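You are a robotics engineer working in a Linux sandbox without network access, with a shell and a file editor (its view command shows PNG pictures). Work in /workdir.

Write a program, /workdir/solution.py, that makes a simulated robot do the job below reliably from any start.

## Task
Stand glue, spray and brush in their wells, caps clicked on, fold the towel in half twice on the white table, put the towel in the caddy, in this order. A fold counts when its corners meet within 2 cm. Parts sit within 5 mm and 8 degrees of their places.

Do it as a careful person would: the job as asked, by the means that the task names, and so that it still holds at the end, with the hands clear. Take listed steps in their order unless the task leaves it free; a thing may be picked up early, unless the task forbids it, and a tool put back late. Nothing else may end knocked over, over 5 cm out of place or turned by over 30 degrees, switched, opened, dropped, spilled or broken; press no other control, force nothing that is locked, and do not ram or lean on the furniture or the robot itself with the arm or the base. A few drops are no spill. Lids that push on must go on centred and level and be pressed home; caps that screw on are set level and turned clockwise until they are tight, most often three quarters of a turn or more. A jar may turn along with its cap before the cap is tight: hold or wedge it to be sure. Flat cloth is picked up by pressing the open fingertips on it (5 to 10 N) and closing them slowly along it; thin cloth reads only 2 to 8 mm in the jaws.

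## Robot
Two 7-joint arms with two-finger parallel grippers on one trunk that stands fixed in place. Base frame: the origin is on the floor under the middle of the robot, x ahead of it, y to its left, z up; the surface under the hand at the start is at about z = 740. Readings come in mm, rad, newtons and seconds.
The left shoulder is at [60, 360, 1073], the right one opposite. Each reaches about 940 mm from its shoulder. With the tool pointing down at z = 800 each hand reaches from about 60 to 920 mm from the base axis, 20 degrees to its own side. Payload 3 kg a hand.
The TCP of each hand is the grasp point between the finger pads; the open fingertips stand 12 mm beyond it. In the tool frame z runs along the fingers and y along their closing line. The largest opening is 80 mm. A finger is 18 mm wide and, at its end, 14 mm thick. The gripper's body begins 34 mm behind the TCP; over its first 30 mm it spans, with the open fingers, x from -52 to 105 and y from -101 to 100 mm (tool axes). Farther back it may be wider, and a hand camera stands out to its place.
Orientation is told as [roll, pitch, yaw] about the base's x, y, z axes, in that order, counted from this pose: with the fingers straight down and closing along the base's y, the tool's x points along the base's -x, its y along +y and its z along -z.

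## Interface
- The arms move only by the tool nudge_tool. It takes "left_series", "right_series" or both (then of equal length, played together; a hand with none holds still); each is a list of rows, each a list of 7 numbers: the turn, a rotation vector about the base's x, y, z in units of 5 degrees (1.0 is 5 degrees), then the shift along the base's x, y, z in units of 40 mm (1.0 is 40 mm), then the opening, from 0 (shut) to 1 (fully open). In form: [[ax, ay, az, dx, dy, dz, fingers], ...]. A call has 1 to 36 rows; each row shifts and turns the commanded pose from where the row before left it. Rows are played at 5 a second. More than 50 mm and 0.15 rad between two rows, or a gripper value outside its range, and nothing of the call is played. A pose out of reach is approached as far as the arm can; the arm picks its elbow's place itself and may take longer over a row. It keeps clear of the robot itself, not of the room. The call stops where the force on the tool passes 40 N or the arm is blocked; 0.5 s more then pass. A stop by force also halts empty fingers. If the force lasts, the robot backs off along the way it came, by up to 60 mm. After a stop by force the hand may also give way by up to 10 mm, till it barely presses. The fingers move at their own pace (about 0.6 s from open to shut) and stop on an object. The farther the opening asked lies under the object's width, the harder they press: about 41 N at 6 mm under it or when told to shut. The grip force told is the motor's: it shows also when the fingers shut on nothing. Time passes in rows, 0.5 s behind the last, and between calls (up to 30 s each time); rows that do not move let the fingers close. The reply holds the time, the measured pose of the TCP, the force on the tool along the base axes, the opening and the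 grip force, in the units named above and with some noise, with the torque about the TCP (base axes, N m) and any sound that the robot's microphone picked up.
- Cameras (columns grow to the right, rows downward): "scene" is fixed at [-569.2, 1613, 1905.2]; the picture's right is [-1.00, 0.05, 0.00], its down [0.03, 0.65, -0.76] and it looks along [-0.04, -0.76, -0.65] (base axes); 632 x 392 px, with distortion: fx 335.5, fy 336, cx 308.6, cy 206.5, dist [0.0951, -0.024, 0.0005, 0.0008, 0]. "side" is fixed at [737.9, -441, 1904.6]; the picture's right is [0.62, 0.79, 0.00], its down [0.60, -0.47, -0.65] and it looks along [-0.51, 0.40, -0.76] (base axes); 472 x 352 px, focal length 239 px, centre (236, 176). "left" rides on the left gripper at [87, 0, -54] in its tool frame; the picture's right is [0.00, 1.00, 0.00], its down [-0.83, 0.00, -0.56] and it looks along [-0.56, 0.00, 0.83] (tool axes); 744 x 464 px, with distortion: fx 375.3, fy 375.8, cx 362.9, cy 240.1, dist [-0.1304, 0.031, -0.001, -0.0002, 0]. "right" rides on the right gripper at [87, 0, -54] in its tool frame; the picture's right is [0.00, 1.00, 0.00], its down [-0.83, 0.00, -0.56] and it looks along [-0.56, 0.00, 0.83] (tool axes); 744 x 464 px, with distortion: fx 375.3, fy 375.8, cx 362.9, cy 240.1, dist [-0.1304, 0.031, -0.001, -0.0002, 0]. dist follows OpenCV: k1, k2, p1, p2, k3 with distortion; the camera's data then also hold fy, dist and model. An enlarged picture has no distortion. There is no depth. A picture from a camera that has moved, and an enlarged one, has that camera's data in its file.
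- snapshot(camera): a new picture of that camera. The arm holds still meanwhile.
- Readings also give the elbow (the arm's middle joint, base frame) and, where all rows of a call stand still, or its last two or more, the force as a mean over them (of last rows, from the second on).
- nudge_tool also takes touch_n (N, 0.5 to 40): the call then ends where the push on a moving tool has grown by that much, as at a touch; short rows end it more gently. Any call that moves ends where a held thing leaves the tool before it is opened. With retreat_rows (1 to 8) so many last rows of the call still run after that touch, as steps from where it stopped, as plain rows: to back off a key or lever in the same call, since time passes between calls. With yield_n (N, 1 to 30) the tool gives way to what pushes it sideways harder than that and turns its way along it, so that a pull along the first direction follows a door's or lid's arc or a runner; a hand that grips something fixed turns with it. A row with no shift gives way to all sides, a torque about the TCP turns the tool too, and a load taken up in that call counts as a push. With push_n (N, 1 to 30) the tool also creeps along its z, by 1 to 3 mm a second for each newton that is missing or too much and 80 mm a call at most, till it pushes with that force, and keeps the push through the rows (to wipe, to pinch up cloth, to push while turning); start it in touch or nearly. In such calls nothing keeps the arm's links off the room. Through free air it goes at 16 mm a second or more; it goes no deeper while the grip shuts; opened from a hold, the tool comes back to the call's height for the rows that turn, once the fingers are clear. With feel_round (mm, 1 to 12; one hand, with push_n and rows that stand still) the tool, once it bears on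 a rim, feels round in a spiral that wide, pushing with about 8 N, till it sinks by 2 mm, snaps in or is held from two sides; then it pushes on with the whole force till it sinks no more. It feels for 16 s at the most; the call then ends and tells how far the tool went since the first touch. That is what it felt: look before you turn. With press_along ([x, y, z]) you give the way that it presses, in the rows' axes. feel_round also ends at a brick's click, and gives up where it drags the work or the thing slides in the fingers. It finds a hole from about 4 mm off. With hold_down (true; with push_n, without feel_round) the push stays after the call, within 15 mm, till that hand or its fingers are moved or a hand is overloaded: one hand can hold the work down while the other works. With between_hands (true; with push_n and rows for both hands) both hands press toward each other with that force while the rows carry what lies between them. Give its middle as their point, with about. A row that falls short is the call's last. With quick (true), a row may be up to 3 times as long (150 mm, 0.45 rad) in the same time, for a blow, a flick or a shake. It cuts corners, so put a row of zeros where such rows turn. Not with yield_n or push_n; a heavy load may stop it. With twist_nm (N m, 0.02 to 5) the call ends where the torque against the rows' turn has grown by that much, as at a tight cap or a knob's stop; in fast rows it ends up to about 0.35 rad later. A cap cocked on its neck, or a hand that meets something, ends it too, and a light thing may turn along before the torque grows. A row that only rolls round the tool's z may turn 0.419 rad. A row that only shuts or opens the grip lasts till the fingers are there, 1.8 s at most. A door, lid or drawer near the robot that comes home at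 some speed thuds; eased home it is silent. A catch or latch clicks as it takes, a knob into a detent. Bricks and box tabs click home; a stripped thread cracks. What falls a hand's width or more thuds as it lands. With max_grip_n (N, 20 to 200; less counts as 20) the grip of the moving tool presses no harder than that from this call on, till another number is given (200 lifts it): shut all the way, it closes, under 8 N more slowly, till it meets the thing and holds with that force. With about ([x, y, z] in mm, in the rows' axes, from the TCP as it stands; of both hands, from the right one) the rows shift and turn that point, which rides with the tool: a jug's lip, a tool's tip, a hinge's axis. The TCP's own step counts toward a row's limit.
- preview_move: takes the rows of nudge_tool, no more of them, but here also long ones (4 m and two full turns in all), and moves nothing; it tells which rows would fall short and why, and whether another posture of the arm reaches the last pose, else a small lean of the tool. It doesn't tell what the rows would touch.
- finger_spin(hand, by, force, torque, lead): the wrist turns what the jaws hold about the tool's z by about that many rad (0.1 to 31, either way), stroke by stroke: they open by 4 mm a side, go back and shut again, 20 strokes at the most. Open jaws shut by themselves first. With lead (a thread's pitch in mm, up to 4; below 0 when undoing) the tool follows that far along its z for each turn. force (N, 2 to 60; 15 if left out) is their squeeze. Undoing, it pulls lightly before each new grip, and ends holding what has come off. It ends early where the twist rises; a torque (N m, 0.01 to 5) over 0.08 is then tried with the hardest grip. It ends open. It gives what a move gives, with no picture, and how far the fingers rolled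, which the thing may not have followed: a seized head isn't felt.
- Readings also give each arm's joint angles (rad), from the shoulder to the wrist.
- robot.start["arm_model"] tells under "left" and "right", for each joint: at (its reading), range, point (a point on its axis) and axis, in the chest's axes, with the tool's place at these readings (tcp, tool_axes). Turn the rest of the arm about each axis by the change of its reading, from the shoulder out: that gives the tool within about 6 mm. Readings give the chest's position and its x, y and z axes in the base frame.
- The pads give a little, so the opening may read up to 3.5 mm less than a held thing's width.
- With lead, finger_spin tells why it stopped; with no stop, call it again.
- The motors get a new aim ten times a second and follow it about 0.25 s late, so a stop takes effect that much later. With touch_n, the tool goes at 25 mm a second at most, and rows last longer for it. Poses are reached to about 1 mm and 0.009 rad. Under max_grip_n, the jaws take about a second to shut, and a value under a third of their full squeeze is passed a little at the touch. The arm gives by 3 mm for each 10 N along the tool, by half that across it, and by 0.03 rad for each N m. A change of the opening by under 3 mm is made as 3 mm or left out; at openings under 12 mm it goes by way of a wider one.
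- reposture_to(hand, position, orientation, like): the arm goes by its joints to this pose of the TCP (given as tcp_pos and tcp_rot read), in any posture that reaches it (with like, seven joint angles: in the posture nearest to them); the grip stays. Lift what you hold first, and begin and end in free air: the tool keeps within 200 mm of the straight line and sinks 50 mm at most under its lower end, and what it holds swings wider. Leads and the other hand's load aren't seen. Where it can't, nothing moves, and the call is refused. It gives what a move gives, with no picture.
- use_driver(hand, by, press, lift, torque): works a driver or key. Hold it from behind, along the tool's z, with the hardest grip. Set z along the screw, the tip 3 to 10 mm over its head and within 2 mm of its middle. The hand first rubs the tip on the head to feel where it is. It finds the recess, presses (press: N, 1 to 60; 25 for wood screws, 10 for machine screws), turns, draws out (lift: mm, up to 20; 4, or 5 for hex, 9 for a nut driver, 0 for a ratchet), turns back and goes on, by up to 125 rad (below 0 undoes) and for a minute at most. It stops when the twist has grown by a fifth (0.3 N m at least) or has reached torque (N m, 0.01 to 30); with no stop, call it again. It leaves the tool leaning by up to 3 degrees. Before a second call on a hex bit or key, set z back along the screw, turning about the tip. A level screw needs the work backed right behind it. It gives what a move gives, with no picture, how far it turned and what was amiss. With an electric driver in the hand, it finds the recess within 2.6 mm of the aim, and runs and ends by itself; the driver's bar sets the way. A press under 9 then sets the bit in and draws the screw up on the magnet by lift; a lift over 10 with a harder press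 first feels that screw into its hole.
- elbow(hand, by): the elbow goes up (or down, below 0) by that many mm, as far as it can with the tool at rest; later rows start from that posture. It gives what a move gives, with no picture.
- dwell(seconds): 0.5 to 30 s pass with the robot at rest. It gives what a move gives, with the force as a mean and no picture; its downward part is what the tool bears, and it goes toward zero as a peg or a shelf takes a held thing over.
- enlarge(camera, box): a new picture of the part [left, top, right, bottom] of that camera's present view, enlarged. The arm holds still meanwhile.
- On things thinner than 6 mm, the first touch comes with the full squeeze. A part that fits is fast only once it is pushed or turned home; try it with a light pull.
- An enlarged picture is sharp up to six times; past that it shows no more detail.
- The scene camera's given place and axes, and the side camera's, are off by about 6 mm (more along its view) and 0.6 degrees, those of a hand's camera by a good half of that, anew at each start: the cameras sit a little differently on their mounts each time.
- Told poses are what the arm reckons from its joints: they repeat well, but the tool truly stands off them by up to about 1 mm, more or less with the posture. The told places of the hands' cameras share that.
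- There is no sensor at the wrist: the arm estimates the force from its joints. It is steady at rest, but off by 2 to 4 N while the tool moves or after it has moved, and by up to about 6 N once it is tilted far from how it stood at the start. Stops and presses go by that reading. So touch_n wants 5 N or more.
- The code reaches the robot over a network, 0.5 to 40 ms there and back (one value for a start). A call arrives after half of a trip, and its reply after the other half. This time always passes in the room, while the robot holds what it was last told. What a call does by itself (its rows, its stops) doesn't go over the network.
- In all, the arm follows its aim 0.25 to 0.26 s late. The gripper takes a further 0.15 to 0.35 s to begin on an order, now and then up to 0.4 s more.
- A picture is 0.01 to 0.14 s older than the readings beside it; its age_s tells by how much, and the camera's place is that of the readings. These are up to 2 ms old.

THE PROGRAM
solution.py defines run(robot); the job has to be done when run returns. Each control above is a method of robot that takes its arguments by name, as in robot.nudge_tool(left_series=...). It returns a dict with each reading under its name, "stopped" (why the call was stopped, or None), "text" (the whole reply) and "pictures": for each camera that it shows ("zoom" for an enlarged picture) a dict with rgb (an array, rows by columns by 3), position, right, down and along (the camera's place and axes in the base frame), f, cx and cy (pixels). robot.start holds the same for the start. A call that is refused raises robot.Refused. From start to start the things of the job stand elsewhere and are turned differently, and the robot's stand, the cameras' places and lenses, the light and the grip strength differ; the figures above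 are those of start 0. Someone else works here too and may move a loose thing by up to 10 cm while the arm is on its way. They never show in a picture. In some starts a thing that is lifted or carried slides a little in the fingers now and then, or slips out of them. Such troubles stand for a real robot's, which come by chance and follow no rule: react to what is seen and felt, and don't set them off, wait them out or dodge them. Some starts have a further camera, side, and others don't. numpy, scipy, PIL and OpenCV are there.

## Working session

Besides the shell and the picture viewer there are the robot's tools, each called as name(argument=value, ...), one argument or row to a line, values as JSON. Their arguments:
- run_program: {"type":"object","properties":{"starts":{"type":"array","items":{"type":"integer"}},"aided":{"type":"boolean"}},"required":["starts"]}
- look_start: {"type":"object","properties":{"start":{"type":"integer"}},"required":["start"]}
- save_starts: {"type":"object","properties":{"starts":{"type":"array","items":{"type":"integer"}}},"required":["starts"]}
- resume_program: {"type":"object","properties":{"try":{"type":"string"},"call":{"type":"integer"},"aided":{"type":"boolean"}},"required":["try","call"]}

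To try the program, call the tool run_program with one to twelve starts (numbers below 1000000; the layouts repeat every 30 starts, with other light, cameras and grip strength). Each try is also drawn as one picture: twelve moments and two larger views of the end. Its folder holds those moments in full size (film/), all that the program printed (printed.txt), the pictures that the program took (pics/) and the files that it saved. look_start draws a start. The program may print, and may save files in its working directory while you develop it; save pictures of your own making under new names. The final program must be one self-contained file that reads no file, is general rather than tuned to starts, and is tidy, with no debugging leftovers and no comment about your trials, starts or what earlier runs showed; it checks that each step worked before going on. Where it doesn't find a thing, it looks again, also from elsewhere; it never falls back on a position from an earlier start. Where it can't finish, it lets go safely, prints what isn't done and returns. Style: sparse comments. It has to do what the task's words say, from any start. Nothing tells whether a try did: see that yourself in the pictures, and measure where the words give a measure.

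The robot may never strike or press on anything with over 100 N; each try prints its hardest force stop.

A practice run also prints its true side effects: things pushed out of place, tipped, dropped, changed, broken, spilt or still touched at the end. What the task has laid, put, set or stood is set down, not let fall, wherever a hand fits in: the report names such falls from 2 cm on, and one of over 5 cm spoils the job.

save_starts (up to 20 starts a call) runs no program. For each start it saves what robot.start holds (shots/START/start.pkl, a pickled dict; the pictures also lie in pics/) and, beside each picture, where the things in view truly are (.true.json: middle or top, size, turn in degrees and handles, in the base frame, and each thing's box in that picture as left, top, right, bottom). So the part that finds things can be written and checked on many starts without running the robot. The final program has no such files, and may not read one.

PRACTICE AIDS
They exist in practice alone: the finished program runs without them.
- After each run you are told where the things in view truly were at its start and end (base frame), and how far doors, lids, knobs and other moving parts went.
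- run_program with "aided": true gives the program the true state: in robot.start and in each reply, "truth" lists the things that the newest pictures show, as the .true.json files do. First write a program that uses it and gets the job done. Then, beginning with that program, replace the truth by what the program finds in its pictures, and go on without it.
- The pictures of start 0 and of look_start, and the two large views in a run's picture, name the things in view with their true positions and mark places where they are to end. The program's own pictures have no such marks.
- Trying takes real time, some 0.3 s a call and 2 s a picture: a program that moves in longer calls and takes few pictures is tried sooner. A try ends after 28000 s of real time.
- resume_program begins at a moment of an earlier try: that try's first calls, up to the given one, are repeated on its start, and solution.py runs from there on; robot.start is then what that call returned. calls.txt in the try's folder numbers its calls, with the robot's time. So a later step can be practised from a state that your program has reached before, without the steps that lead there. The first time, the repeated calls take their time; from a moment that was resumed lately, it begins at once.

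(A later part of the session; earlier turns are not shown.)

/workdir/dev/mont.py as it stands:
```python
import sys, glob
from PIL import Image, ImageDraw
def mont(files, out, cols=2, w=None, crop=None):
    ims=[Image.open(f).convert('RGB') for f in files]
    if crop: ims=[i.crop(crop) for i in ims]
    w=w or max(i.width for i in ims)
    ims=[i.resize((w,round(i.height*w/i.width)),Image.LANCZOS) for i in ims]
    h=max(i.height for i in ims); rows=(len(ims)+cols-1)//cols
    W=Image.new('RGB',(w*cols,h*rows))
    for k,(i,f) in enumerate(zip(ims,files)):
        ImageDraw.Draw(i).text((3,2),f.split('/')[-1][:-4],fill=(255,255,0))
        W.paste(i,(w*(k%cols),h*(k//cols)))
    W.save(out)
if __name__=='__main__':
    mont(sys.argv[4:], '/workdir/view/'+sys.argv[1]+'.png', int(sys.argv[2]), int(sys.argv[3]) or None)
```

run_program(
  starts=[90,91,92,93,94,95,96,97,98,99,100,101],
  aided=false,
)

```text
start 90: the program ran to its end; ended at 2316 s after 1265 calls; force stops 0; side effects: none; picture: runs/125_start90/film.png
truly, at the start (base frame, mm): glue stick middle [534.0, 191.0, 786.0], turned 7.0 degrees; bed spray middle [413.0, 177.0, 792.0], turned 7.0 degrees; nozzle brush middle [487.0, 67.0, 752.0], turned 97.0 degrees; glue cap middle [421.0, 117.0, 757.0], turned 7.0 degrees; spray cap middle [542.0, 132.0, 760.0], turned 7.0 degrees; towel middle [480.0, -156.0, 765.0], its own corners [[434.0, -187.0, 760.0], [498.0, -250.0, 758.0], [407.0, -207.0, 741.0], [508.0, -66.0, 741.0]], 18% lying open; white table top [646.0, -183.0, 740.0], turned -90.0 degrees; caddy top [480.0, 129.0, 744.0], turned 7.0 degrees; caddy middle [476.0, 159.0, 756.0], turned 7.0 degrees; fan carrier middle [636.0, 639.0, 764.0], turned 0.0 degrees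; winder leaflet middle [935.0, -293.0, 873.0], turned -90.0 degrees
truly, at the end (base frame, mm): glue stick middle [392.0, 263.0, 786.0], turned 7.0 degrees; bed spray middle [461.0, 271.0, 792.0], turned 7.0 degrees; nozzle brush middle [530.0, 280.0, 795.0], turned -173.0 degrees; glue cap middle [392.0, 263.0, 822.0], turned 7.0 degrees; spray cap middle [461.0, 271.0, 830.0], turned 5.0 degrees; towel middle [553.0, -192.0, 742.0], its own corners [[406.0, -23.0, 741.0], [385.0, -338.0, 746.0], [699.0, -358.0, 748.0], [708.0, -59.0, 747.0]], 99% lying open; white table top [646.0, -183.0, 740.0], turned -90.0 degrees; caddy top [479.0, 129.0, 744.0], turned 7.0 degrees; folded teal t-shirt middle [461.0, -641.0, 771.0], turned -89.0 degrees; folded teal t-shirt middle [470.0, -637.0, 750.0], turned -91.0 degrees; fan carrier middle [636.0, 639.0, 764.0], turned 0.0 degrees
Not done: folding the towel twice; putting the towel in the caddy (the towel could not be folded evenly).

start 91: the program ran to its end; ended at 2352 s after 1268 calls; force stops 0; side effects: none; picture: runs/125_start91/film.png
truly, at the start (base frame, mm): glue stick middle [380.0, 237.0, 786.0], turned 127.0 degrees; bed spray middle [453.0, 139.0, 792.0], turned 127.0 degrees; nozzle brush middle [512.0, 257.0, 752.0], turned -143.0 degrees; glue cap middle [501.0, 175.0, 757.0], turned 127.0 degrees; spray cap middle [428.0, 273.0, 760.0], turned 127.0 degrees; towel middle [453.0, -236.0, 766.0], its own corners [[401.0, -241.0, 749.0], [463.0, -329.0, 748.0], [393.0, -293.0, 767.0], [478.0, -121.0, 741.0]], 20% lying open; white table top [646.0, -233.0, 740.0], turned -90.0 degrees; caddy top [461.0, 220.0, 744.0], turned 127.0 degrees; fan carrier middle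 [636.0, 589.0, 764.0], turned 0.0 degrees; caddy middle [437.0, 202.0, 756.0], turned 127.0 degrees
truly, at the end (base frame, mm): glue stick middle [388.0, 79.0, 786.0], turned 127.0 degrees; bed spray middle [346.0, 135.0, 792.0], turned 127.0 degrees; nozzle brush middle [304.0, 191.0, 795.0], turned -52.0 degrees; glue cap middle [388.0, 79.0, 822.0], turned 111.0 degrees; spray cap middle [346.0, 135.0, 830.0], turned 127.0 degrees; towel middle [453.0, 211.0, 749.0], its own corners [[552.0, 182.0, 750.0], [549.0, 176.0, 757.0], [548.0, 170.0, 747.0], [553.0, 182.0, 745.0]], 26% lying open; white table top [646.0, -233.0, 740.0], turned -90.0 degrees; caddy top [461.0, 220.0, 744.0], turned 127.0 degrees; folded teal t-shirt middle [461.0, -691.0, 771.0], turned -89.0 degrees; folded teal t-shirt middle [470.0, -687.0, 750.0], turned -91.0 degrees; fan carrier middle [636.0, 589.0, 764.0], turned 0.0 degrees

start 92: the program ran to its end; ended at 1304 s after 705 calls; force stops 0; side effects: none; picture: runs/125_start92/film.png
truly, at the start (base frame, mm): glue stick middle [455.0, 82.0, 786.0], turned -133.0 degrees; bed spray middle [538.0, 171.0, 792.0], turned -133.0 degrees; nozzle brush middle [412.0, 208.0, 752.0], turned -43.0 degrees; glue cap middle [495.0, 212.0, 757.0], turned -133.0 degrees; spray cap middle [411.0, 123.0, 760.0], turned -133.0 degrees; towel middle [454.0, -276.0, 763.0], its own corners [[396.0, -277.0, 752.0], [459.0, -368.0, 749.0], [410.0, -301.0, 795.0], [470.0, -143.0, 741.0]], 25% lying open; white table top [646.0, -333.0, 740.0], turned -90.0 degrees; caddy top [457.0, 165.0, 744.0], turned -133.0 degrees; fan carrier middle [636.0, 489.0, 764.0], turned 0.0 degrees; caddy middle [479.0, 144.0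, 756.0], turned -133.0 degrees; winder leaflet middle [935.0, -443.0, 873.0], turned -90.0 degrees
truly, at the end (base frame, mm): glue stick middle [609.0, 117.0, 786.0], turned -133.0 degrees; bed spray middle [562.0, 67.0, 792.0], turned -103.0 degrees; nozzle brush middle [513.0, 14.0, 795.0], turned 137.0 degrees; glue cap middle [609.0, 117.0, 822.0], turned -133.0 degrees; spray cap middle [562.0, 67.0, 830.0], turned -133.0 degrees; towel middle [460.0, 161.0, 751.0], its own corners [[361.0, 131.0, 752.0], [358.0, 136.0, 753.0], [358.0, 140.0, 746.0], [365.0, 142.0, 753.0]], 24% lying open; white table top [646.0, -333.0, 740.0], turned -90.0 degrees; caddy top [457.0, 165.0, 744.0], turned -133.0 degrees; folded teal t-shirt middle [461.0, -791.0, 771.0], turned -89.0 degrees; folded teal t-shirt middle [469.0, -787.0, 750.0], turned -91.0 degrees; fan carrier middle [636.0, 489.0, 764.0], turned 0.0 degrees

start 93: the program ran to its end; ended at 1617 s after 867 calls; force stops 0; side effects: none; picture: runs/125_start93/film.png
truly, at the start (base frame, mm): glue stick middle [478.0, 104.0, 786.0], turned 8.0 degrees; bed spray middle [357.0, 88.0, 792.0], turned 8.0 degrees; nozzle brush middle [432.0, -21.0, 752.0], turned 98.0 degrees; glue cap middle [365.0, 29.0, 757.0], turned 8.0 degrees; spray cap middle [486.0, 45.0, 760.0], turned 8.0 degrees; towel middle [467.0, -154.0, 767.0], its own corners [[417.0, -163.0, 741.0], [473.0, -250.0, 748.0], [400.0, -206.0, 777.0], [476.0, -37.0, 745.0]], 20% lying open; white table top [646.0, -233.0, 740.0], turned -90.0 degrees; caddy top [424.0, 41.0, 744.0], turned 8.0 degrees; caddy middle [420.0, 71.0, 756.0], turned 8.0 degrees; fan carrier middle [636.0, 589.0, 764.0], turned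 0.0 degrees; winder leaflet middle [935.0, -343.0, 873.0], turned -90.0 degrees
truly, at the end (base frame, mm): glue stick middle [335.0, 175.0, 786.0], turned 8.0 degrees; bed spray middle [404.0, 183.0, 792.0], turned 22.0 degrees; nozzle brush middle [475.0, 193.0, 795.0], turned -173.0 degrees; glue cap middle [335.0, 175.0, 822.0], turned 8.0 degrees; spray cap middle [404.0, 183.0, 830.0], turned 7.0 degrees; towel middle [416.0, 37.0, 748.0], its own corners [[499.0, -25.0, 751.0], [492.0, -20.0, 752.0], [490.0, -38.0, 745.0], [492.0, -34.0, 745.0]], 26% lying open; white table top [646.0, -233.0, 740.0], turned -90.0 degrees; caddy top [424.0, 41.0, 744.0], turned 8.0 degrees; folded teal t-shirt middle [461.0, -691.0, 771.0], turned -89.0 degrees; folded teal t-shirt middle [470.0, -687.0, 750.0], turned -91.0 degrees; fan carrier middle [636.0, 589.0, 764.0], turned 0.0 degrees

start 94: the program ran to its end; ended at 509 s after 325 calls; force stops 0; side effects: none; picture: runs/125_start94/film.png
truly, at the start (base frame, mm): glue stick middle [444.0, 25.0, 786.0], turned -97.0 degrees; bed spray middle [459.0, 146.0, 792.0], turned -97.0 degrees; nozzle brush middle [335.0, 102.0, 752.0], turned -7.0 degrees; glue cap middle [400.0, 154.0, 757.0], turned -97.0 degrees; spray cap middle [385.0, 33.0, 760.0], turned -97.0 degrees; towel middle [459.0, -290.0, 765.0], its own corners [[408.0, -304.0, 744.0], [484.0, -377.0, 757.0], [405.0, -321.0, 810.0], [448.0, -155.0, 741.0]], 23% lying open; white table top [646.0, -333.0, 740.0], turned -90.0 degrees; caddy top [397.0, 94.0, 744.0], turned -97.0 degrees; fan carrier middle [636.0, 489.0, 764.0], turned 0.0 degrees; caddy middle [427.0, 90.0, 756.0], turned -97.0 degrees
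truly, at the end (base frame, mm): glue stick middle [549.0, 145.0, 786.0], turned -83.0 degrees; bed spray middle [539.0, 75.0, 792.0], turned -97.0 degrees; nozzle brush middle [530.0, 7.0, 795.0], turned -112.0 degrees; glue cap middle [549.0, 145.0, 822.0], turned -97.0 degrees; spray cap middle [539.0, 75.0, 830.0], turned -98.0 degrees; towel middle [403.0, 92.0, 752.0], its own corners [[327.0, 22.0, 746.0], [340.0, 24.0, 763.0], [338.0, 17.0, 752.0], [331.0, 17.0, 753.0]], 23% lying open; white table top [646.0, -333.0, 740.0], turned -90.0 degrees; caddy top [397.0, 94.0, 744.0], turned -97.0 degrees; folded teal t-shirt middle [461.0, -791.0, 771.0], turned -89.0 degrees; folded teal t-shirt middle [469.0, -787.0, 750.0], turned -91.0 degrees; fan carrier middle [636.0, 489.0, 764.0], turned 0.0 degrees

start 95: the program ran to its end; ended at 1499 s after 851 calls; force stops 0; side effects: none; picture: runs/125_start95/film.png
truly, at the start (base frame, mm): glue stick middle [456.0, 385.0, 786.0], turned 141.0 degrees; bed spray middle [551.0, 309.0, 792.0], turned 141.0 degrees; nozzle brush middle [579.0, 438.0, 752.0], turned -129.0 degrees; glue cap middle [589.0, 356.0, 757.0], turned 141.0 degrees; spray cap middle [493.0, 432.0, 760.0], turned 141.0 degrees; towel middle [531.0, -126.0, 766.0], its own corners [[486.0, -145.0, 741.0], [560.0, -223.0, 745.0], [467.0, -180.0, 744.0], [519.0, -8.0, 741.0]], 19% lying open; white table top [696.0, -183.0, 740.0], turned -90.0 degrees; caddy top [539.0, 389.0, 744.0], turned 141.0 degrees; caddy middle [520.0, 366.0, 756.0], turned 141.0 degrees; fan carrier middle [686.0, 639.0, 764.0], turned 0.0 degrees; box leaflet middle [985.0, 157.0, 873.0], turned -90.0 degrees
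truly, at the end (base frame, mm): glue stick middle [505.0, 234.0, 786.0], turned 171.0 degrees; bed spray middle [449.0, 278.0, 792.0], turned 141.0 degrees; nozzle brush middle [395.0, 322.0, 795.0], turned -37.0 degrees; glue cap middle [505.0, 234.0, 822.0], turned 126.0 degrees; spray cap middle [449.0, 278.0, 830.0], turned 141.0 degrees; towel middle [535.0, 383.0, 749.0], its own corners [[639.0, 386.0, 747.0], [635.0, 382.0, 750.0], [639.0, 374.0, 749.0], [642.0, 381.0, 748.0]], 26% lying open; white table top [696.0, -183.0, 740.0], turned -90.0 degrees; caddy top [539.0, 389.0, 744.0], turned 141.0 degrees; folded teal t-shirt middle [511.0, -641.0, 771.0], turned -89.0 degrees; folded teal t-shirt middle [519.0, -637.0, 750.0], turned -91.0 degrees; caddy middle [520.0, 366.0, 756.0], turned 141.0 degrees; fan carrier middle [686.0, 639.0, 764.0], turned 0.0 degrees

start 96: the program ran to its end; ended at 2138 s after 1151 calls; force stops 0; side effects: none; picture: runs/125_start96/film.png
truly, at the start (base frame, mm): glue stick middle [499.0, 169.0, 786.0], turned 84.0 degrees; bed spray middle [487.0, 48.0, 792.0], turned 84.0 degrees; nozzle brush middle [610.0, 95.0, 752.0], turned 174.0 degrees; glue cap middle [547.0, 42.0, 757.0], turned 84.0 degrees; spray cap middle [559.0, 163.0, 760.0], turned 84.0 degrees; towel middle [477.0, -239.0, 763.0], its own corners [[431.0, -234.0, 741.0], [445.0, -327.0, 760.0], [438.0, -351.0, 768.0], [549.0, -146.0, 741.0]], 23% lying open; white table top [696.0, -283.0, 740.0], turned -90.0 degrees; caddy top [548.0, 102.0, 744.0], turned 84.0 degrees; caddy middle [518.0, 105.0, 756.0], turned 84.0 degrees; winder leaflet middle [985.0, -393.0, 873.0], turned -90.0 degrees; fan carrier middle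 [686.0, 539.0, 764.0], turned 0.0 degrees
truly, at the end (base frame, mm): glue stick middle [399.0, 46.0, 786.0], turned 84.0 degrees; bed spray middle [405.0, 116.0, 792.0], turned 85.0 degrees; nozzle brush middle [413.0, 187.0, 795.0], turned -95.0 degrees; glue cap middle [399.0, 46.0, 822.0], turned 84.0 degrees; spray cap middle [405.0, 116.0, 830.0], turned 84.0 degrees; towel middle [537.0, 101.0, 749.0], its own corners [[586.0, 10.0, 753.0], [572.0, 20.0, 754.0], [579.0, 6.0, 748.0], [585.0, 10.0, 751.0]], 25% lying open; white table top [696.0, -283.0, 740.0], turned -90.0 degrees; caddy top [548.0, 102.0, 744.0], turned 84.0 degrees; folded teal t-shirt middle [511.0, -741.0, 771.0], turned -89.0 degrees; folded teal t-shirt middle [520.0, -737.0, 750.0], turned -91.0 degrees; fan carrier middle [686.0, 539.0, 764.0], turned 0.0 degrees

start 97: the program ran to its end; ended at 780 s after 469 calls; force stops 0; side effects: none; picture: runs/125_start97/film.png
truly, at the start (base frame, mm): glue stick middle [396.0, 247.0, 786.0], turned 165.0 degrees; bed spray middle [513.0, 215.0, 792.0], turned 165.0 degrees; nozzle brush middle [487.0, 345.0, 752.0], turned -105.0 degrees; glue cap middle [529.0, 273.0, 757.0], turned 165.0 degrees; spray cap middle [411.0, 305.0, 760.0], turned 165.0 degrees; towel middle [466.0, -181.0, 764.0], its own corners [[390.0, -194.0, 743.0], [476.0, -263.0, 741.0], [424.0, -212.0, 795.0], [479.0, -82.0, 741.0]], 23% lying open; white table top [646.0, -183.0, 740.0], turned -90.0 degrees; caddy top [470.0, 284.0, 744.0], turned 165.0 degrees; caddy middle [462.0, 255.0, 756.0], turned 165.0 degrees
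truly, at the end (base frame, mm): glue stick middle [500.0, 128.0, 786.0], turned 165.0 degrees; bed spray middle [433.0, 146.0, 792.0], turned 165.0 degrees; nozzle brush middle [365.0, 165.0, 795.0], turned 165.0 degrees; glue cap middle [500.0, 128.0, 822.0], turned 166.0 degrees; spray cap middle [433.0, 146.0, 830.0], turned 149.0 degrees; towel middle [469.0, 278.0, 748.0], its own corners [[569.0, 307.0, 745.0], [564.0, 314.0, 754.0], [565.0, 321.0, 751.0], [569.0, 319.0, 748.0]], 26% lying open; white table top [646.0, -183.0, 740.0], turned -90.0 degrees; caddy top [470.0, 284.0, 744.0], turned 165.0 degrees; folded teal t-shirt middle [461.0, -641.0, 771.0], turned -89.0 degrees; folded teal t-shirt middle [469.0, -637.0, 750.0], turned -91.0 degrees; fan carrier middle [636.0, 639.0, 764.0], turned 0.0 degrees

start 98: the program ran to its end; ended at 716 s after 432 calls; force stops 0; side effects: none; picture: runs/125_start98/film.png
truly, at the start (base frame, mm): glue stick middle [691.0, 80.0, 786.0], turned 1.0 degrees; bed spray middle [569.0, 78.0, 792.0], turned 1.0 degrees; nozzle brush middle [629.0, -39.0, 752.0], turned 91.0 degrees; glue cap middle [569.0, 18.0, 757.0], turned 1.0 degrees; spray cap middle [691.0, 20.0, 760.0], turned 1.0 degrees; towel middle [586.0, -268.0, 765.0], its own corners [[542.0, -280.0, 743.0], [612.0, -358.0, 742.0], [523.0, -287.0, 752.0], [606.0, -137.0, 741.0]], 20% lying open; white table top [746.0, -283.0, 740.0], turned -90.0 degrees; caddy top [629.0, 24.0, 744.0], turned 1.0 degrees; caddy middle [629.0, 54.0, 756.0], turned 1.0 degrees
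truly, at the end (base frame, mm): glue stick middle [559.0, 166.0, 786.0], turned 0.0 degrees; bed spray middle [628.0, 167.0, 792.0], turned 1.0 degrees; nozzle brush middle [698.0, 168.0, 795.0], turned -180.0 degrees; glue cap middle [559.0, 166.0, 822.0], turned 0.0 degrees; spray cap middle [628.0, 167.0, 830.0], turned 0.0 degrees; towel middle [626.0, 34.0, 748.0], its own corners [[535.0, -21.0, 746.0], [537.0, -25.0, 746.0], [541.0, -17.0, 751.0], [533.0, -17.0, 745.0]], 26% lying open; white table top [746.0, -283.0, 740.0], turned -90.0 degrees; caddy top [629.0, 24.0, 744.0], turned 0.0 degrees; folded teal t-shirt middle [561.0, -741.0, 771.0], turned -89.0 degrees; folded teal t-shirt middle [569.0, -737.0, 750.0], turned -91.0 degrees

start 99: the program ran to its end; ended at 686 s after 420 calls; force stops 1, the hardest at 46 N; side effects: none; picture: runs/125_start99/film.png
truly, at the start (base frame, mm): glue stick middle [428.0, 334.0, 786.0], turned 85.0 degrees; bed spray middle [416.0, 213.0, 792.0], turned 85.0 degrees; nozzle brush middle [540.0, 261.0, 752.0], turned 175.0 degrees; glue cap middle [476.0, 207.0, 757.0], turned 85.0 degrees; spray cap middle [488.0, 328.0, 760.0], turned 85.0 degrees; towel middle [431.0, -160.0, 764.0], its own corners [[383.0, -165.0, 742.0], [428.0, -270.0, 750.0], [426.0, -155.0, 794.0], [471.0, -30.0, 741.0]], 25% lying open; white table top [646.0, -183.0, 740.0], turned -90.0 degrees; caddy top [477.0, 267.0, 744.0], turned 85.0 degrees; caddy middle [447.0, 270.0, 756.0], turned 85.0 degrees; fan carrier middle [636.0, 639.0, 764.0], turned 0.0 degrees; winder leaflet middle [935.0, -293.0, 873.0], turned -90.0 degrees; box leaflet middle [935.0, 157.0, 873.0], turned -90.0 degrees
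truly, at the end (base frame, mm): glue stick middle [326.0, 212.0, 786.0], turned 85.0 degrees; bed spray middle [333.0, 282.0, 792.0], turned 84.0 degrees; nozzle brush middle [340.0, 351.0, 795.0], turned -6.0 degrees; glue cap middle [326.0, 212.0, 822.0], turned 84.0 degrees; spray cap middle [333.0, 282.0, 830.0], turned 99.0 degrees; towel middle [464.0, 260.0, 751.0], its own corners [[501.0, 168.0, 747.0], [513.0, 175.0, 755.0], [519.0, 174.0, 751.0], [507.0, 168.0, 746.0]], 25% lying open; white table top [646.0, -183.0, 740.0], turned -90.0 degrees; caddy top [475.0, 268.0, 744.0], turned 84.0 degrees; folded teal t-shirt middle [461.0, -641.0, 771.0], turned -89.0 degrees; folded teal t-shirt middle [469.0, -637.0, 750.0], turned -91.0 degrees; caddy middle [445.0, 270.0, 756.0], turned 84.0 degrees; fan carrier middle [636.0, 639.0, 764.0], turned 0.0 degrees

start 100: the program ran to its end; ended at 1859 s after 1038 calls; force stops 0; side effects: none; picture: runs/125_start100/film.png
truly, at the start (base frame, mm): glue stick middle [442.0, 255.0, 786.0], turned 174.0 degrees; bed spray middle [563.0, 241.0, 792.0], turned 174.0 degrees; nozzle brush middle [517.0, 365.0, 752.0], turned -96.0 degrees; glue cap middle [570.0, 301.0, 757.0], turned 174.0 degrees; spray cap middle [448.0, 315.0, 760.0], turned 174.0 degrees; towel middle [415.0, -184.0, 766.0], its own corners [[367.0, -192.0, 743.0], [421.0, -284.0, 741.0], [340.0, -222.0, 761.0], [466.0, -83.0, 741.0]], 18% lying open; white table top [646.0, -183.0, 740.0], turned -90.0 degrees; caddy top [509.0, 303.0, 744.0], turned 174.0 degrees; fan carrier middle [636.0, 639.0, 764.0], turned 0.0 degrees; caddy middle [506.0, 273.0, 756.0], turned 174.0 degrees; box leaflet middle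 [935.0, 157.0, 873.0], turned -90.0 degrees
truly, at the end (base frame, mm): glue stick middle [563.0, 154.0, 786.0], turned 175.0 degrees; bed spray middle [493.0, 161.0, 792.0], turned 174.0 degrees; nozzle brush middle [425.0, 169.0, 795.0], turned 176.0 degrees; glue cap middle [563.0, 154.0, 822.0], turned 173.0 degrees; spray cap middle [493.0, 161.0, 830.0], turned -139.0 degrees; towel middle [509.0, 296.0, 749.0], its own corners [[599.0, 352.0, 753.0], [596.0, 343.0, 757.0], [600.0, 346.0, 745.0], [597.0, 353.0, 745.0]], 26% lying open; white table top [646.0, -183.0, 740.0], turned -90.0 degrees; caddy top [509.0, 303.0, 744.0], turned 174.0 degrees; folded teal t-shirt middle [461.0, -641.0, 771.0], turned -89.0 degrees; folded teal t-shirt middle [469.0, -637.0, 750.0], turned -91.0 degrees; fan carrier middle [636.0, 639.0, 764.0], turned 0.0 degrees

start 101: the program ran to its end; ended at 543 s after 422 calls; force stops 1, the hardest at 40 N; side effects: none; picture: runs/125_start101/film.png
truly, at the start (base frame, mm): glue stick middle [541.0, 218.0, 786.0], turned -14.0 degrees; bed spray middle [423.0, 246.0, 792.0], turned -14.0 degrees; nozzle brush middle [452.0, 118.0, 752.0], turned 76.0 degrees; glue cap middle [408.0, 188.0, 757.0], turned -14.0 degrees; spray cap middle [527.0, 159.0, 760.0], turned -14.0 degrees; towel middle [515.0, -121.0, 764.0], its own corners [[472.0, -138.0, 741.0], [511.0, -221.0, 761.0], [498.0, -126.0, 786.0], [546.0, -33.0, 741.0]], 22% lying open; white table top [696.0, -134.0, 740.0], turned -90.0 degrees; caddy top [468.0, 179.0, 744.0], turned -14.0 degrees; caddy middle [475.0, 208.0, 756.0], turned -14.0 degrees
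truly, at the end (base frame, mm): glue stick middle [433.0, 334.0, 786.0], turned -14.0 degrees; bed spray middle [418.0, 150.0, 761.0], turned 45.0 degrees; nozzle brush middle [569.0, 301.0, 795.0], turned 165.0 degrees; glue cap middle [433.0, 334.0, 822.0], turned 2.0 degrees; spray cap middle [534.0, 148.0, 760.0], turned -16.0 degrees; towel middle [515.0, -121.0, 764.0], its own corners [[472.0, -138.0, 741.0], [511.0, -221.0, 761.0], [498.0, -126.0, 786.0], [546.0, -33.0, 741.0]], 22% lying open; white table top [696.0, -134.0, 740.0], turned -90.0 degrees; caddy top [468.0, 179.0, 744.0], turned -14.0 degrees; folded teal t-shirt middle [511.0, -591.0, 771.0], turned -89.0 degrees; folded teal t-shirt middle [519.0, -587.0, 750.0], turned -91.0 degrees; caddy middle [475.0, 208.0, 756.0], turned -14.0 degrees
Not done: standing glue, spray and brush in their wells, caps on; folding the towel twice; putting the towel in the caddy (the spray could not be put in place).
```

```bash
cd /workdir && cp solution.py dev/old/final_125.py && grep -v '#D$' src/e_stow.py; ls runs/125_start101/pics | grep png | tr '\n' ' '
```

```text
# ---------------------------------------------------------------- glue, spray, brush and caps

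GRIP_HEIGHT = {"glue": 55.0, "spray": 66.0, "brush": 62.0, "glue cap": 21.0, "spray cap": 26.0}


def grasp(thing, axes, shallow, lower):
    """The hand's pose for a grip on the thing with these axes."""
    along = GRIP_HEIGHT[thing.name] - lower
    p = thing.place((0, 0, along if thing.lean() < 135 else thing.height - along))
    if 45 < thing.lean() < 135:
        tips = hand_points(0)[hand_points(0)[:, 2] > -11]
        shallow += max(0, 2 - thing.radius - (tips @ axes[2]).min())
    return p + shallow * axes[:, 2] / axes[2, 2], axes


def easy_yaw(h, p):
    return heading(p - shoulder(h)) - 20 * SIDE[h]


def strain(h, p, axes):
    """How awkward a pose is for the wrist."""
    yaw, tilt, _ = angles(h, p, axes)
    if tilt < 40:
        return abs(yaw - easy_yaw(h, p)) / 60
    aside = abs(wrap(yaw - heading(p - shoulder(h))))
    return abs(aside - 70) / 30 + 10 * (aside > 125)


class Stower:
    def __init__(self, bench):
        self.bench, self.rig, self.hand = bench, bench.rig, "left"
        self.seated, self.hold, self.brush = set(), None, None

    @property
    def held(self):
        thing, pose = self.hold
        return thing.carried(pose, self.pose())

    @held.setter
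    def held(self, thing):
        self.hold = thing, self.pose()

    def pose(self):
        return self.rig.pose(self.hand)

    def use(self, h):
        if h != self.hand:
            self.rig.park(self.hand)
            self.hand = h

    # ------------------------------------------------------------ looking

    def survey(self, attempt=0):
        """Finds the caddy again, checks what is stowed and finds what is loose."""
        bench = self.bench
        self.use("left")
        views = bench.measure_caddy(self.hand, 330 + 40 * min(attempt, 3), -40 * (attempt % 3))
        blank = [np.zeros_like(view.open) for view in views]
        self.brush = max(brush_poses(bench.caddy), key=lambda pose: agreement(pose, views, blank))
        for name in WELLS:
            options = {(): 0.15 if name in bench.done else 0.42,
                       (name,): agreement(self.brush if name == "brush" else stowed(name, bench.caddy), views, blank)}
            if name in SHOULDERS:
                options[name, name + " cap"] = agreement(stowed(name, bench.caddy, True), views, blank)
            bench.done = bench.done - {name, name + " cap"} | set(max(options, key=options.get))
        self.seated = bench.done & {*self.seated, *WELLS} - ({"brush"} if self.brush.lean() > 5 else set())
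        bench.loose = {}
        for name in ORDER:
            if name not in bench.done:
                self.find(name, views)

    def find(self, name, views):
        thing = find_thing(name, views, self.bench.caddy, self.bench.things(name))
        if thing:
            self.bench.loose[name] = thing

    def search(self, name):
        """Looks round the caddy for a thing that isn't in it, and again from nearer where it has fallen over."""
        bench = self.bench
        for radius, way in itertools.product((170, 380), (0, 90, 180, 270)):
            if name not in bench.loose:
                p = bench.caddy.place(at(vec(0, 30, 0) + radius * toward(way), TABLE))
                self.find(name, bench.vantages(self.hand, np.clip(p, (330, -400, 0), (760, 700, TABLE)), [(0, 15, 420)]))
        if name not in bench.loose:
            raise Failed(f"the {name} was not found")
        thing = bench.loose[name]
        if name != "brush" and thing.lean() > 10 or abs(bench.caddy.local(thing.centre())[:2]).max() > 80:
            yaw = wrap(heading(thing.axes[:, 2]) + 40, 180) - 40 if thing.lean() > 10 else 0
            self.find(name, bench.vantages(self.hand, thing.centre(), [(yaw, -8, 250), (yaw - 90 * np.sign(yaw + 40), 0, 250)]))
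        return bench.loose[name]

    # ------------------------------------------------------------ planning

    def goal(self, name):
        """Where the thing's foot ends, and how far above that it first meets something."""
        if name in WELLS:
            return self.bench.caddy.well(name), BLOCK - FLOOR
        bottle = self.bench.standing()[name.split()[0]]
        return bottle.place((0, 0, SHOULDERS[bottle.name])), bottle.height - SHOULDERS[bottle.name]

    def grips(self, thing, h):
        """Poses in which the fingers get round the thing, each with a cost."""
        lean, top = thing.lean(), heading(thing.axes[:, 2])
        if abs(lean - 90) > 78:
            wishes = [(0, easy_yaw(h, thing.p) + a, -15 * (lean > 90)) for a in range(-105, 106, 15)]
        else:
            wishes = [(0.3 * abs(tilt + min(lean, 15)), top + 180, tilt) for tilt in (-15, -8, -2, 12)]
            wishes += [(2, top, tilt) for tilt in (0, 15, 30)]
        things = self.bench.things(thing.name)
        holds = [(0, 0), (4, 0), (10, 0)] if abs(lean - 90) > 45 else [(0, 0), (3, 0)] + [(0, 14), (0, 35)] * (thing.name in WELLS)
        for (cost, yaw, tilt), (shallow, lower) in itertools.product(wishes, holds):
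            pick = grasp(thing, tool(yaw, tilt), shallow, lower)
            rooms = [self.bench.room(pick, 2 * thing.radius + more, things, margin) for more, margin in ((18, 2), (4, 2), (18, 9))]
            if min(rooms[:2]) > 1 and within_reach(h, at(pick[0], 850), pick[1]):
                yield cost + shallow + lower / 4 + 2 * (rooms[2] < 1) + strain(h, *pick), pick

    def options(self, thing, h, lean, centres):
        """Grips, each with a pose of the hand that has the thing at one of the places with that lean; the best first."""
        found = []
        for (cost, pick), centre in itertools.product(self.grips(thing, h), centres):
            spin = turn(pick[1][:, 1] if thing.lean() > 168 else np.cross(thing.axes[:, 2], UP), thing.lean() - lean)
            for a in range(0, 360, 15):
                whole = turn(UP, a) @ spin
                place = (centre + whole @ (pick[0] - thing.centre()), whole @ pick[1])
                # The brush's square handle jams in its well unless it is square to the caddy.
                askew = abs(wrap(heading(place[1][:, 1]) - self.bench.caddy.pose[2], 90)) * (thing.name == "brush" and not lean)
                if place[1][2, 0] > -0.4 and place[1][2, 2] < -0.02 and strain(h, *place) < 3 and askew < 25:
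                    swing = abs(angles(h, *place)[0] - angles(h, *pick)[0]) / (60 if thing.lean() < 12 else 200)
                    found.append((cost + strain(h, *place) + swing + max(askew - 7, 0) / 3, pick, place))
        things = [other for other in self.bench.things(thing.name) if lean or other.name != thing.name.split()[0]]
        for strict in (True, False):
            for _, pick, place in sorted(found, key=lambda option: option[0])[:400]:
                rooms = [self.bench.room(place, 2 * thing.radius + 18, things, margin) for margin in (3, 9)]
                if (rooms[1] > 5) == strict and rooms[0] > 2:
                    yield pick, place

    def direct(self, thing, h):
        if thing.lean() < 135:
            for pick, place in self.options(thing, h, 0, [self.goal(thing.name)[0] + thing.height / 2 * UP]):
                yield pick, place, [self.hover(thing.carried(pick, place), place)]

    def indirect(self, thing, h):
        """Ways to lay it down in the open so that it can be taken to its place from there."""
        bench = self.bench
        lean = 112 if thing.lean() > 135 else 90 if thing.lean() > 45 else 0
        height = thing.height / 2 if lean == 0 else thing.radius + 0.2 * (lean - 90)
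        centres = [bench.caddy.place((x, y, FLOOR + height + 7 * (lean > 90)))
                   for x, y in ((0, -10), (-40, -40), (40, -40), (-40, 30), (40, 30))]
        for pick, place in itertools.islice(self.options(thing, h, lean, centres), 150):
            laid = thing.carried(pick, place)
            then = resting(thing.name, bench.caddy, (*laid.centre()[:2], heading(laid.axes[:, 2]))[:3 if lean else 2])
            if bench.headroom(laid.skin() + 3 * UP, bench.things(thing.name), 10) > 0 and any(
                    cost < 3 and pose[1][:, 0] @ then.axes[:, 2] > -0.5 for cost, pose in self.grips(then, h)):
                yield pick, place, [(place[0] + 30 * UP, place[1])]

    def plan(self, thing, ways):
        """The first of the ways that an arm can go, or None."""
        rig = self.rig
        for h in HANDS:
            for pick, place, before in itertools.islice(ways(thing, h), 24):
                self.use(h)
                if rig.reaches(h, rig.route(h, rig.aim[h], pick, 910) + rig.route(h, pick, *before, 880) + [place]):
                    return pick, place
        return None

    def skin(self, thing, pose):
        return np.vstack([pose[0] + hand_points(2 * thing.radius) @ pose[1].T, thing.skin()])

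    def hover(self, thing, pose):
        """From the hand's pose on a thing, a pose in which the camera sees both the thing and its place."""
        foot, entry = self.goal(thing.name)
        p, axes = pose[0] - thing.p + foot + (entry + 26) * UP, pose[1]
        if axes[2, 2] < -0.7:
            return p, axes
        things = self.bench.things(thing.name)
        return max(((p + d * axes[:, 1] - 65 * at(axes[:, 2], 0), axes) for d in (-55, 55)),
                   key=lambda aside: self.bench.headroom(self.skin(thing.carried(pose, aside), aside), things, 15))

    # ------------------------------------------------------------ handling

    def take(self, thing, pick):
        """Looks once more from just above, and grips."""
        rig, h, name = self.rig, self.hand, thing.name
        rise = thing.discs()[:, 2].max() + TIP + 22 - pick[0][2]
        rig.travel(h, pick[0] + max(rise, 50) * UP, pick[1], 2 * thing.radius + 18)
        view = rig.look(h)
        hidden = covered(view, [other for other in self.bench.things(name) if other.height > thing.height or other.lean() < 45])
        seen = thing.refined(view, np.diag([3, 3, 0, 0, 0, 0.05 * (45 < thing.lean() < 135)]), thing.centre(), hidden)
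        if not seen.shows(view, hidden, 0.4):
            raise Failed(f"the {name} is no longer where it was seen")
        spin = seen.axes @ thing.axes.T
        p, axes = seen.p + spin @ (pick[0] - thing.p), spin @ pick[1]
        rig.move(h, at(p, seen.discs()[:, 2].max() + TIP + 6), axes, speed=80)
        if rig.move(h, p + rig.aim[h][0] - rig.pos(h), touch_n=8) and rig.pos(h)[2] > p[2] + 3:
            raise Failed(f"the fingers met something beside the {name}")
        rig.grip(h, 0)
        self.held = seen
        if not self.holds():
            rig.grip(h, max(2 * thing.radius + 18, rig.width(h) + 8))
            raise Failed(f"the fingers missed the {name}")
        view = rig.look(h)
        self.held = self.by_foot(seen.refined(view, self.play_in_hand(3, 0.03, 0.008), self.pose()[0]), view)

    def holds(self):
        return self.hold is not None and -4 < self.rig.width(self.hand) - 2 * self.held.radius < (2.5, 7)[self.held.name == "brush"]

    def play_in_hand(self, level, upward, swing):
        """The shifts and turns that are likely for a thing between the pads."""
        axes = self.pose()[1]
        moves = np.zeros((4, 6))
        moves[:3, :3] = 1.5 * axes[:, 1], level * unit(np.cross(axes[:, 1], UP)), upward * UP
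        moves[3, 3:] = swing * axes[:, 1]
        return moves

    def by_foot(self, held, view):
        return held.refined(view, np.c_[held.axes[:, :2].T, np.zeros((2, 3))], held.p, span=(-1, 12))

    def gauge(self, view):
        """Finds out whether the held thing has slid in the fingers."""
        held = self.held
        if not self.holds():
            raise Failed(f"the {held.name} slipped out")
        (pivot, axes), blank = self.pose(), np.zeros_like(view.open)
        view.tones["red"] |= view.tones["pink"]
        moves = self.play_in_hand(1, 1, math.radians(1))[1:]
        sunk = BLOCK - held.p[2] + 15 if held.name in WELLS else -1

        def score(q):
            return held.moved(q @ moves, pivot).match(view, blank)[0] * (1 - 0.003 * (abs(q[0]) + abs(q[2])))

        start = max((vec(0, -d, 0) for d in range(0, 26, 2)), key=score)
        now = held.moved(climb(score, start, (2, 2, 4), 3)[0] @ moves, pivot)
        now = now.refined(view, self.play_in_hand(1, 3, 0.03), pivot, span=(sunk, 85))
        moved = (now.p - held.p) @ axes[:, 2] > 2.5 or held.p[2] - now.p[2] > 4 or norm(twist(held.axes, now.axes)) > 0.12
        if moved and held.support(view, now) < 0.6:
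            self.held = self.by_foot(now, view) if sunk < 0 else now

    def carry(self, end):
        """Takes the held thing to a pose of the hand, as low as is safe."""
        rig, h, start, held = self.rig, self.hand, self.pose(), self.held
        things = self.bench.things(held.name)
        for height in np.arange(max(start[0][2] + 15, end[0][2]), 960, 10):
            poses = rig.route(h, start, end, height)
            steps = [(a[0] + f * (b[0] - a[0]), spun(f * twist(a[1], b[1])) @ a[1])
                     for a, b in zip(poses, poses[1:]) for f in np.linspace(0, 1, 7) if a[0][2] == b[0][2]]
            room = min((self.bench.headroom(self.skin(held.carried(start, pose), pose), things, 8) for pose in steps), default=99)
            if room > (20 if height < 875 else 8) and rig.reaches(h, poses):
                return rig.travel(h, *end, height=height, speed=130, spin=0.11)
        raise Failed(f"there is no way to carry the {held.name}")

    def target(self, view):
        """Where the held thing's foot is to end, from a close picture."""
        bench, held = self.bench, self.held
        if held.name in WELLS:
            caddy = bench.caddy.centred(view, held.name, covered(view, [held, *bench.things(held.name)]))
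            if caddy is None:
                caddy = bench.caddy.refined(view)
            if caddy is None:
                raise Failed("the well is no longer where it was seen")
            bench.caddy = caddy
            return caddy.well(held.name)
        bottle = bench.standing()[held.name.split()[0]]
        hidden = covered(view, [held])
        seen = bottle.refined(view, np.diag([1.5, 1.5, 0, 0, 0, 0]), bottle.p, hidden, span=(55, 200))
        if not seen.shows(view, hidden, 0.3):
            raise Failed(f"the {bottle.name} is no longer where it was seen")
        return seen.place((0, 0, SHOULDERS[bottle.name]))

    def steer(self, foot, gaps):
        """Brings the held thing upright over a place in steps, each making good the arm's lag."""
        rig, h = self.rig, self.hand
        for k, gap in enumerate(gaps):
            (p, axes), held = self.pose(), self.held
            spin = spun(np.cross(held.axes[:, 2], UP))
            wish = foot + gap * UP + spin @ (p - held.p) + at(rig.aim[h][0] - p, 0) * (k > 0)
            if rig.move(h, wish, spin @ (rig.aim[h][1] if k else axes), **({"speed": 70} if norm(wish - p) > 30 else {"touch_n": 9})):
                break

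    def lower(self, foot, force):
        self.rig.shift(self.hand, (foot[2] - self.held.p[2] - 0.3 * force) * UP, touch_n=force, speed=20 if force < 10 else 10)

    def insert(self):
        """Feels the held thing into its place; returns whether it went in."""
        rig, h, name = self.rig, self.hand, self.held.name
        view = rig.look(h)
        self.gauge(view)
        foot, entry, clicks = self.target(view), self.goal(name)[1], rig.clicks
        self.steer(foot, (entry + 17, entry + 9, entry + 3))
        self.lower(foot, 9)
        if self.held.p[2] > foot[2] + 4 and rig.clicks == clicks:
            self.gauge(rig.look(h))
        if self.held.p[2] > foot[2] + 6 and rig.clicks == clicks:
            rig.play([{h: (), "rows": 10}], push_n=8, feel_round=5, press_along=[0, 0, -1])
        inside = self.held.p[2] < foot[2] + (19 if name in WELLS else 7) or rig.clicks > clicks
        for force in (14, 22) if inside and name not in WELLS else ():
            if rig.clicks == clicks:
                self.lower(foot, force)
        if rig.clicks > clicks:
            self.seated.add(name)
        return inside

    def release(self):
        rig, h, held = self.rig, self.hand, self.held
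        rig.play([{h: (None, None, 2 * held.radius + 12), "rows": 3, "slow": True}])
        self.hold = None
        if held.name == "brush" and held.lean() < 45:
            (p, axes), wide = rig.aim[h], 2 * held.radius + 34
            back = p - 24 * at(axes[:, 2], 0)
            rig.grip(h, wide)
            if self.bench.room((back, axes), wide, self.bench.things(held.name)) > 2:
                rig.move(h, back, speed=60)
        rig.move(h, at(rig.aim[h][0], 900), speed=100)

    def set_down(self, pose):
        self.carry((pose[0] + 30 * UP, pose[1]))
        self.rig.move(self.hand, pose[0] - 4 * UP, touch_n=7)
        self.release()

    def stow(self, thing, pick, place):
        self.take(thing, pick)
        home = self.pose()
        try:
            for _ in range(3):
                self.carry(self.hover(self.held.carried(self.pose(), place), place))
                if self.insert():
                    self.bench.done.add(thing.name)
                    return self.release()
                self.rig.shift(self.hand, 25 * UP, speed=60)
        finally:
            if self.holds():
                self.set_down(home)

    def touch(self, thing, p, force, then=(0, 0, 0)):
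        """Presses the shut fingertips on a point of a thing from above, where they have room to go on by a step."""
        rig, h, p, things = self.rig, self.hand, p + TIP * UP, self.bench.things(thing.name)
        for a, tilt in sorted(itertools.product(range(-120, 121, 20), (0, 20, 40)), key=lambda wish: abs(wish[0]) + 9 * wish[1]):
            axes = tool(easy_yaw(h, p) + a, tilt)
            if all(self.bench.room((q + 8 * UP, axes), 0, things) > 0 for q in (p, p + then)) and rig.reaches(
                    h, rig.route(h, rig.aim[h], (p, axes), 910)):
                rig.travel(h, p + 20 * UP, axes, 0)
                return rig.move(h, p - 12 * UP, touch_n=force, speed=15)
        raise Failed("the fingers can't get there")

    def press_home(self, name):
        bottle = self.bench.standing()[name.split()[0]]
        top, clicks = bottle.place((0, 0, bottle.height)), self.rig.clicks
        self.touch(bottle, top, 28)
        if self.pose()[0][2] - TIP < top[2] + 1.5 or self.rig.clicks > clicks:
            self.seated.add(name)
        self.clear()

    def draw(self, thing, p, way, force):
        """Draws a thing along by a fingertip on its top."""
        self.touch(thing, p, force + 1, way)
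        self.rig.shift(self.hand, way, speed=20, push_n=force, press_along=[0, 0, -1])
        self.clear()

    def draw_out(self, thing):
        """Draws a thing that the fingers can't get round away from the caddy's walls."""
        caddy, p = self.bench.caddy, thing.centre()
        way = 40 * unit(caddy.place((0, -20, p[2])) - p) * (1 if caddy.level(p) > TABLE else -1)
        self.draw(thing, p + (thing.radius if abs(thing.lean() - 90) < 45 else thing.height / 2) * UP, way, 5)

    def right_brush(self):
        top = self.brush.place((0, 0, self.brush.height))
        self.draw(self.brush, top, at(self.brush.p - top, 0), 4)

    def advance(self, name):
        """One step toward having a thing in its place."""
        if name in self.bench.done:
            return self.right_brush() if name == "brush" else self.press_home(name)
        thing = self.search(name)
        if plan := self.plan(thing, self.direct):
            self.stow(thing, *plan)
        elif plan := self.plan(thing, self.indirect):
            self.take(thing, plan[0])
            self.set_down(plan[1])
        else:
            self.draw_out(thing)
            raise Failed(f"the fingers had no room round the {name}")

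    def clear(self):
        """Sets down whatever the hand still holds, and takes the hand up."""
        rig, h = self.rig, self.hand
        if self.holds():
            rig.move(h, at(rig.aim[h][0], PRESS), touch_n=7)
            rig.grip(h, rig.width(h) + 20)
        self.hold = None
        rig.move(h, at(rig.aim[h][0], max(910, rig.aim[h][0][2])), speed=100)

    def run(self):
        bench, name = self.bench, ORDER[0]
        tries, snags = dict.fromkeys(ORDER, 0), dict.fromkeys(ORDER, 0)
        self.rig.park(OTHER[self.hand])
        while True:
            self.survey(tries[name] * (name not in bench.done))
            due = [name for name in ORDER if name not in self.seated]
            if not due:
                return
            name = min((name for name in due if name in WELLS or name.split()[0] in bench.done), key=lambda name: snags[name] // 2)
            tries[name] += 1
            if tries[name] > 10:
                raise Failed(f"the {name} could not be put in place")
            try:
                self.advance(name)
            except Failed as trouble:
                snags[name] += 1
                self.clear()
000_left.png 000_right.png 000_scene.png 000_side.png 003_left.png 007_right.png 013_left.png 017_left.png 022_left.png 027_left.png 033_left.png 038_left.png 050_left.png 054_left.png 059_left.png 065_left.png 074_left.png 079_left.png 084_left.png 089_left.png 101_left.png 106_left.png 112_left.png 117_left.png 123_left.png 127_left.png 132_left.png 138_left.png 142_left.png 153_left.png 158_left.png 162_left.png 167_left.png 178_left.png 182_left.png 187_left.png 191_left.png 202_left.png 206_left.png 212_left.png 216_left.png 222_left.png 226_left.png 230_left.png 235_left.png 246_left.png 250_left.png 254_left.png 259_left.png 269_left.png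 274_left.png 279_left.png 283_left.png 289_left.png 293_left.png 297_left.png 301_left.png 312_left.png 316_left.png 321_left.png 325_left.png 335_left.png 340_left.png 350_left.png 355_left.png 359_left.png 364_left.png 368_left.png 381_left.png 385_left.png 389_left.png 394_left.png 398_left.png 403_left.png 413_left.png 417_left.png 421_left.png 425_left.png 429_left.png 433_left.png 438_left.png 442_left.png 447_left.png 456_left.png 461_left.png 
```

View /workdir/runs/125_start101/film.png

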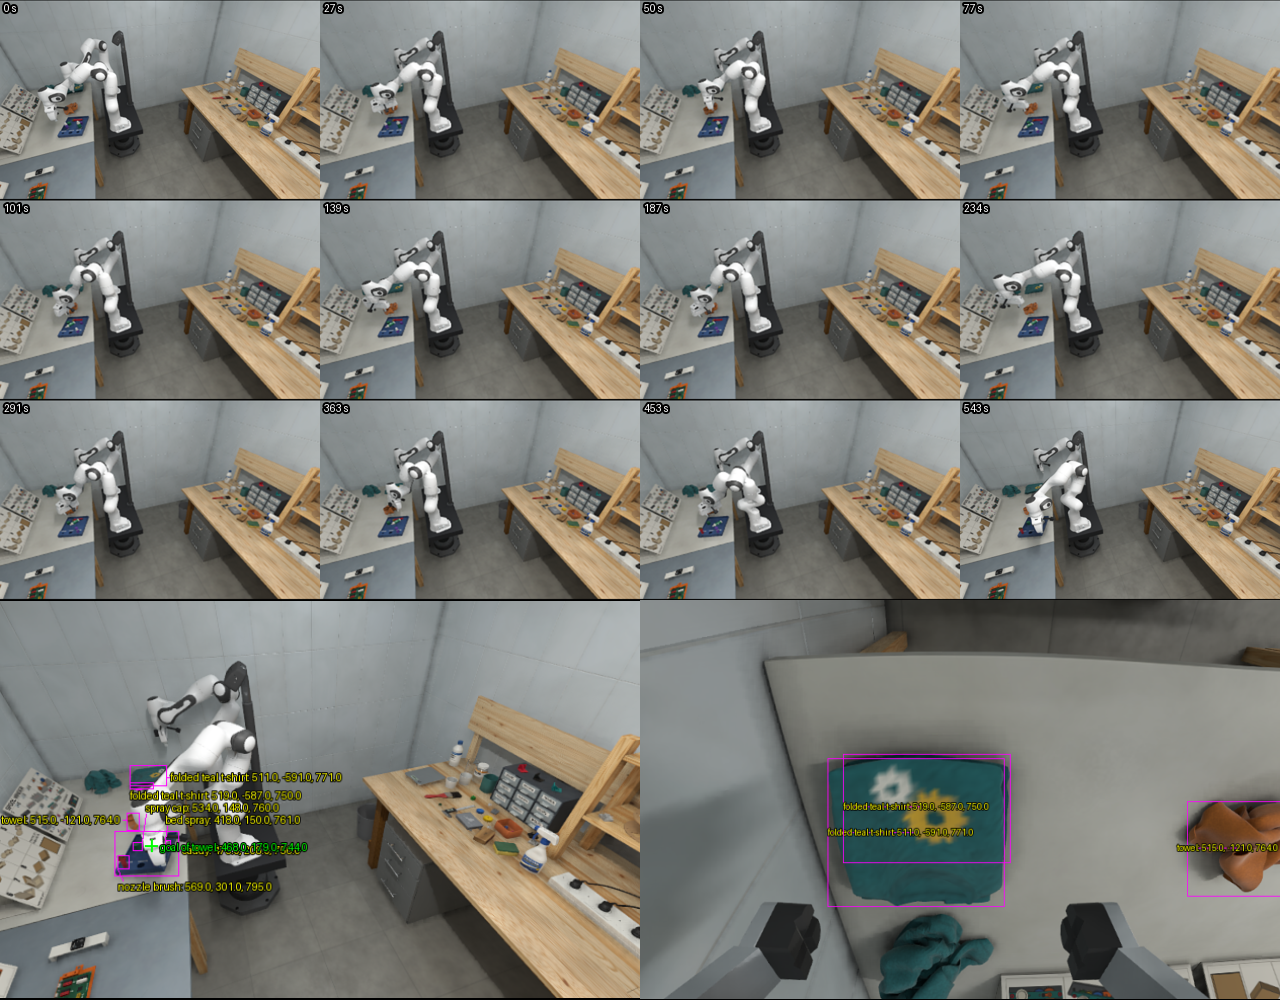

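```bash
cd /workdir && p=runs/125_start101/pics; python3 dev/mont.py a101 4 480 $(for n in 050 054 059 065 074 079 084 089 101 106 112 117 123 127 132 138 142 153 158 162; do echo $p/${n}_left.png; done); python3 dev/mont.py b101 4 480 $(for n in 335 340 350 355 359 364 368 381 385 389 394 398 403 413 417 421 425 429 433 438 442 447 456 461; do echo $p/${n}_left.png; done); sed -n 60,175p runs/125_start101/calls.txt | awk '{printf "%s:%s:%s ", $1,$2,substr($4,1,4)}'
```

```text
60:71.7:prev 61:73.1:nudg 62:74.1:dwel 63:74.1:snap 64:74.2:prev 65:76.7:nudg 66:77.8:dwel 67:77.8:snap 68:80.6:prev 69:85.1:nudg 70:86.1:dwel 71:86.1:snap 72:86.2:prev 73:89.2:nudg 74:90.2:dwel 75:90.2:snap 76:92.3:prev 77:93.8:nudg 78:96.2:nudg 79:98.7:nudg 80:100.6:nudg 81:101.4:nudg 82:101.4:prev 83:103.3:nudg 84:104.3:dwel 85:104.4:snap 86:104.5:prev 87:107.0:nudg 88:108.0:dwel 89:108.0:snap 90:119.8:nudg 91:119.8:prev 92:123.4:nudg 93:124.4:dwel 94:124.4:snap 95:124.5:prev 96:127.0:nudg 97:128.1:dwel 98:128.1:snap 99:138.8:nudg 100:138.9:prev 101:140.4:nudg 102:141.4:dwel 103:141.5:snap 104:141.6:prev 105:144.1:nudg 106:145.1:dwel 107:145.1:snap 108:148.3:prev 109:152.4:nudg 110:153.5:dwel 111:153.5:snap 112:154.6:nudg 113:156.0:nudg 114:157.8:nudg 115:158.8:dwel 116:158.8:snap 117:158.9:prev 118:161.8:nudg 119:162.8:dwel 120:162.8:snap 121:163.8:nudg 122:164.7:nudg 123:165.5:nudg 124:167.5:nudg 125:168.7:nudg 126:170.0:nudg 127:170.0:prev 128:171.7:nudg 129:172.8:dwel 130:172.8:snap 131:172.8:prev 132:175.4:nudg 133:176.4:dwel 134:176.4:snap 135:178.1:prev 136:181.6:nudg 137:182.6:dwel 138:182.6:snap 139:182.7:prev 140:185.7:nudg 141:186.7:dwel 142:186.7:snap 143:188.3:prev 144:189.9:nudg 145:192.3:nudg 146:194.9:nudg 147:196.8:nudg 148:197.5:nudg 149:197.6:prev 150:199.3:nudg 151:200.3:dwel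 152:200.3:snap 153:200.4:prev 154:203.1:nudg 155:204.2:dwel 156:204.2:snap 157:205.6:prev 158:209.2:nudg 159:210.2:dwel 160:210.2:snap 161:210.3:prev 162:213.2:nudg 163:214.2:dwel 164:214.2:snap 165:215.4:prev 166:217.0:nudg 167:219.2:nudg 168:221.7:nudg 169:223.7:nudg 170:224.4:nudg 171:224.4:prev 172:226.1:nudg 173:227.2:dwel 174:227.2:snap 175:227.3:prev 
```

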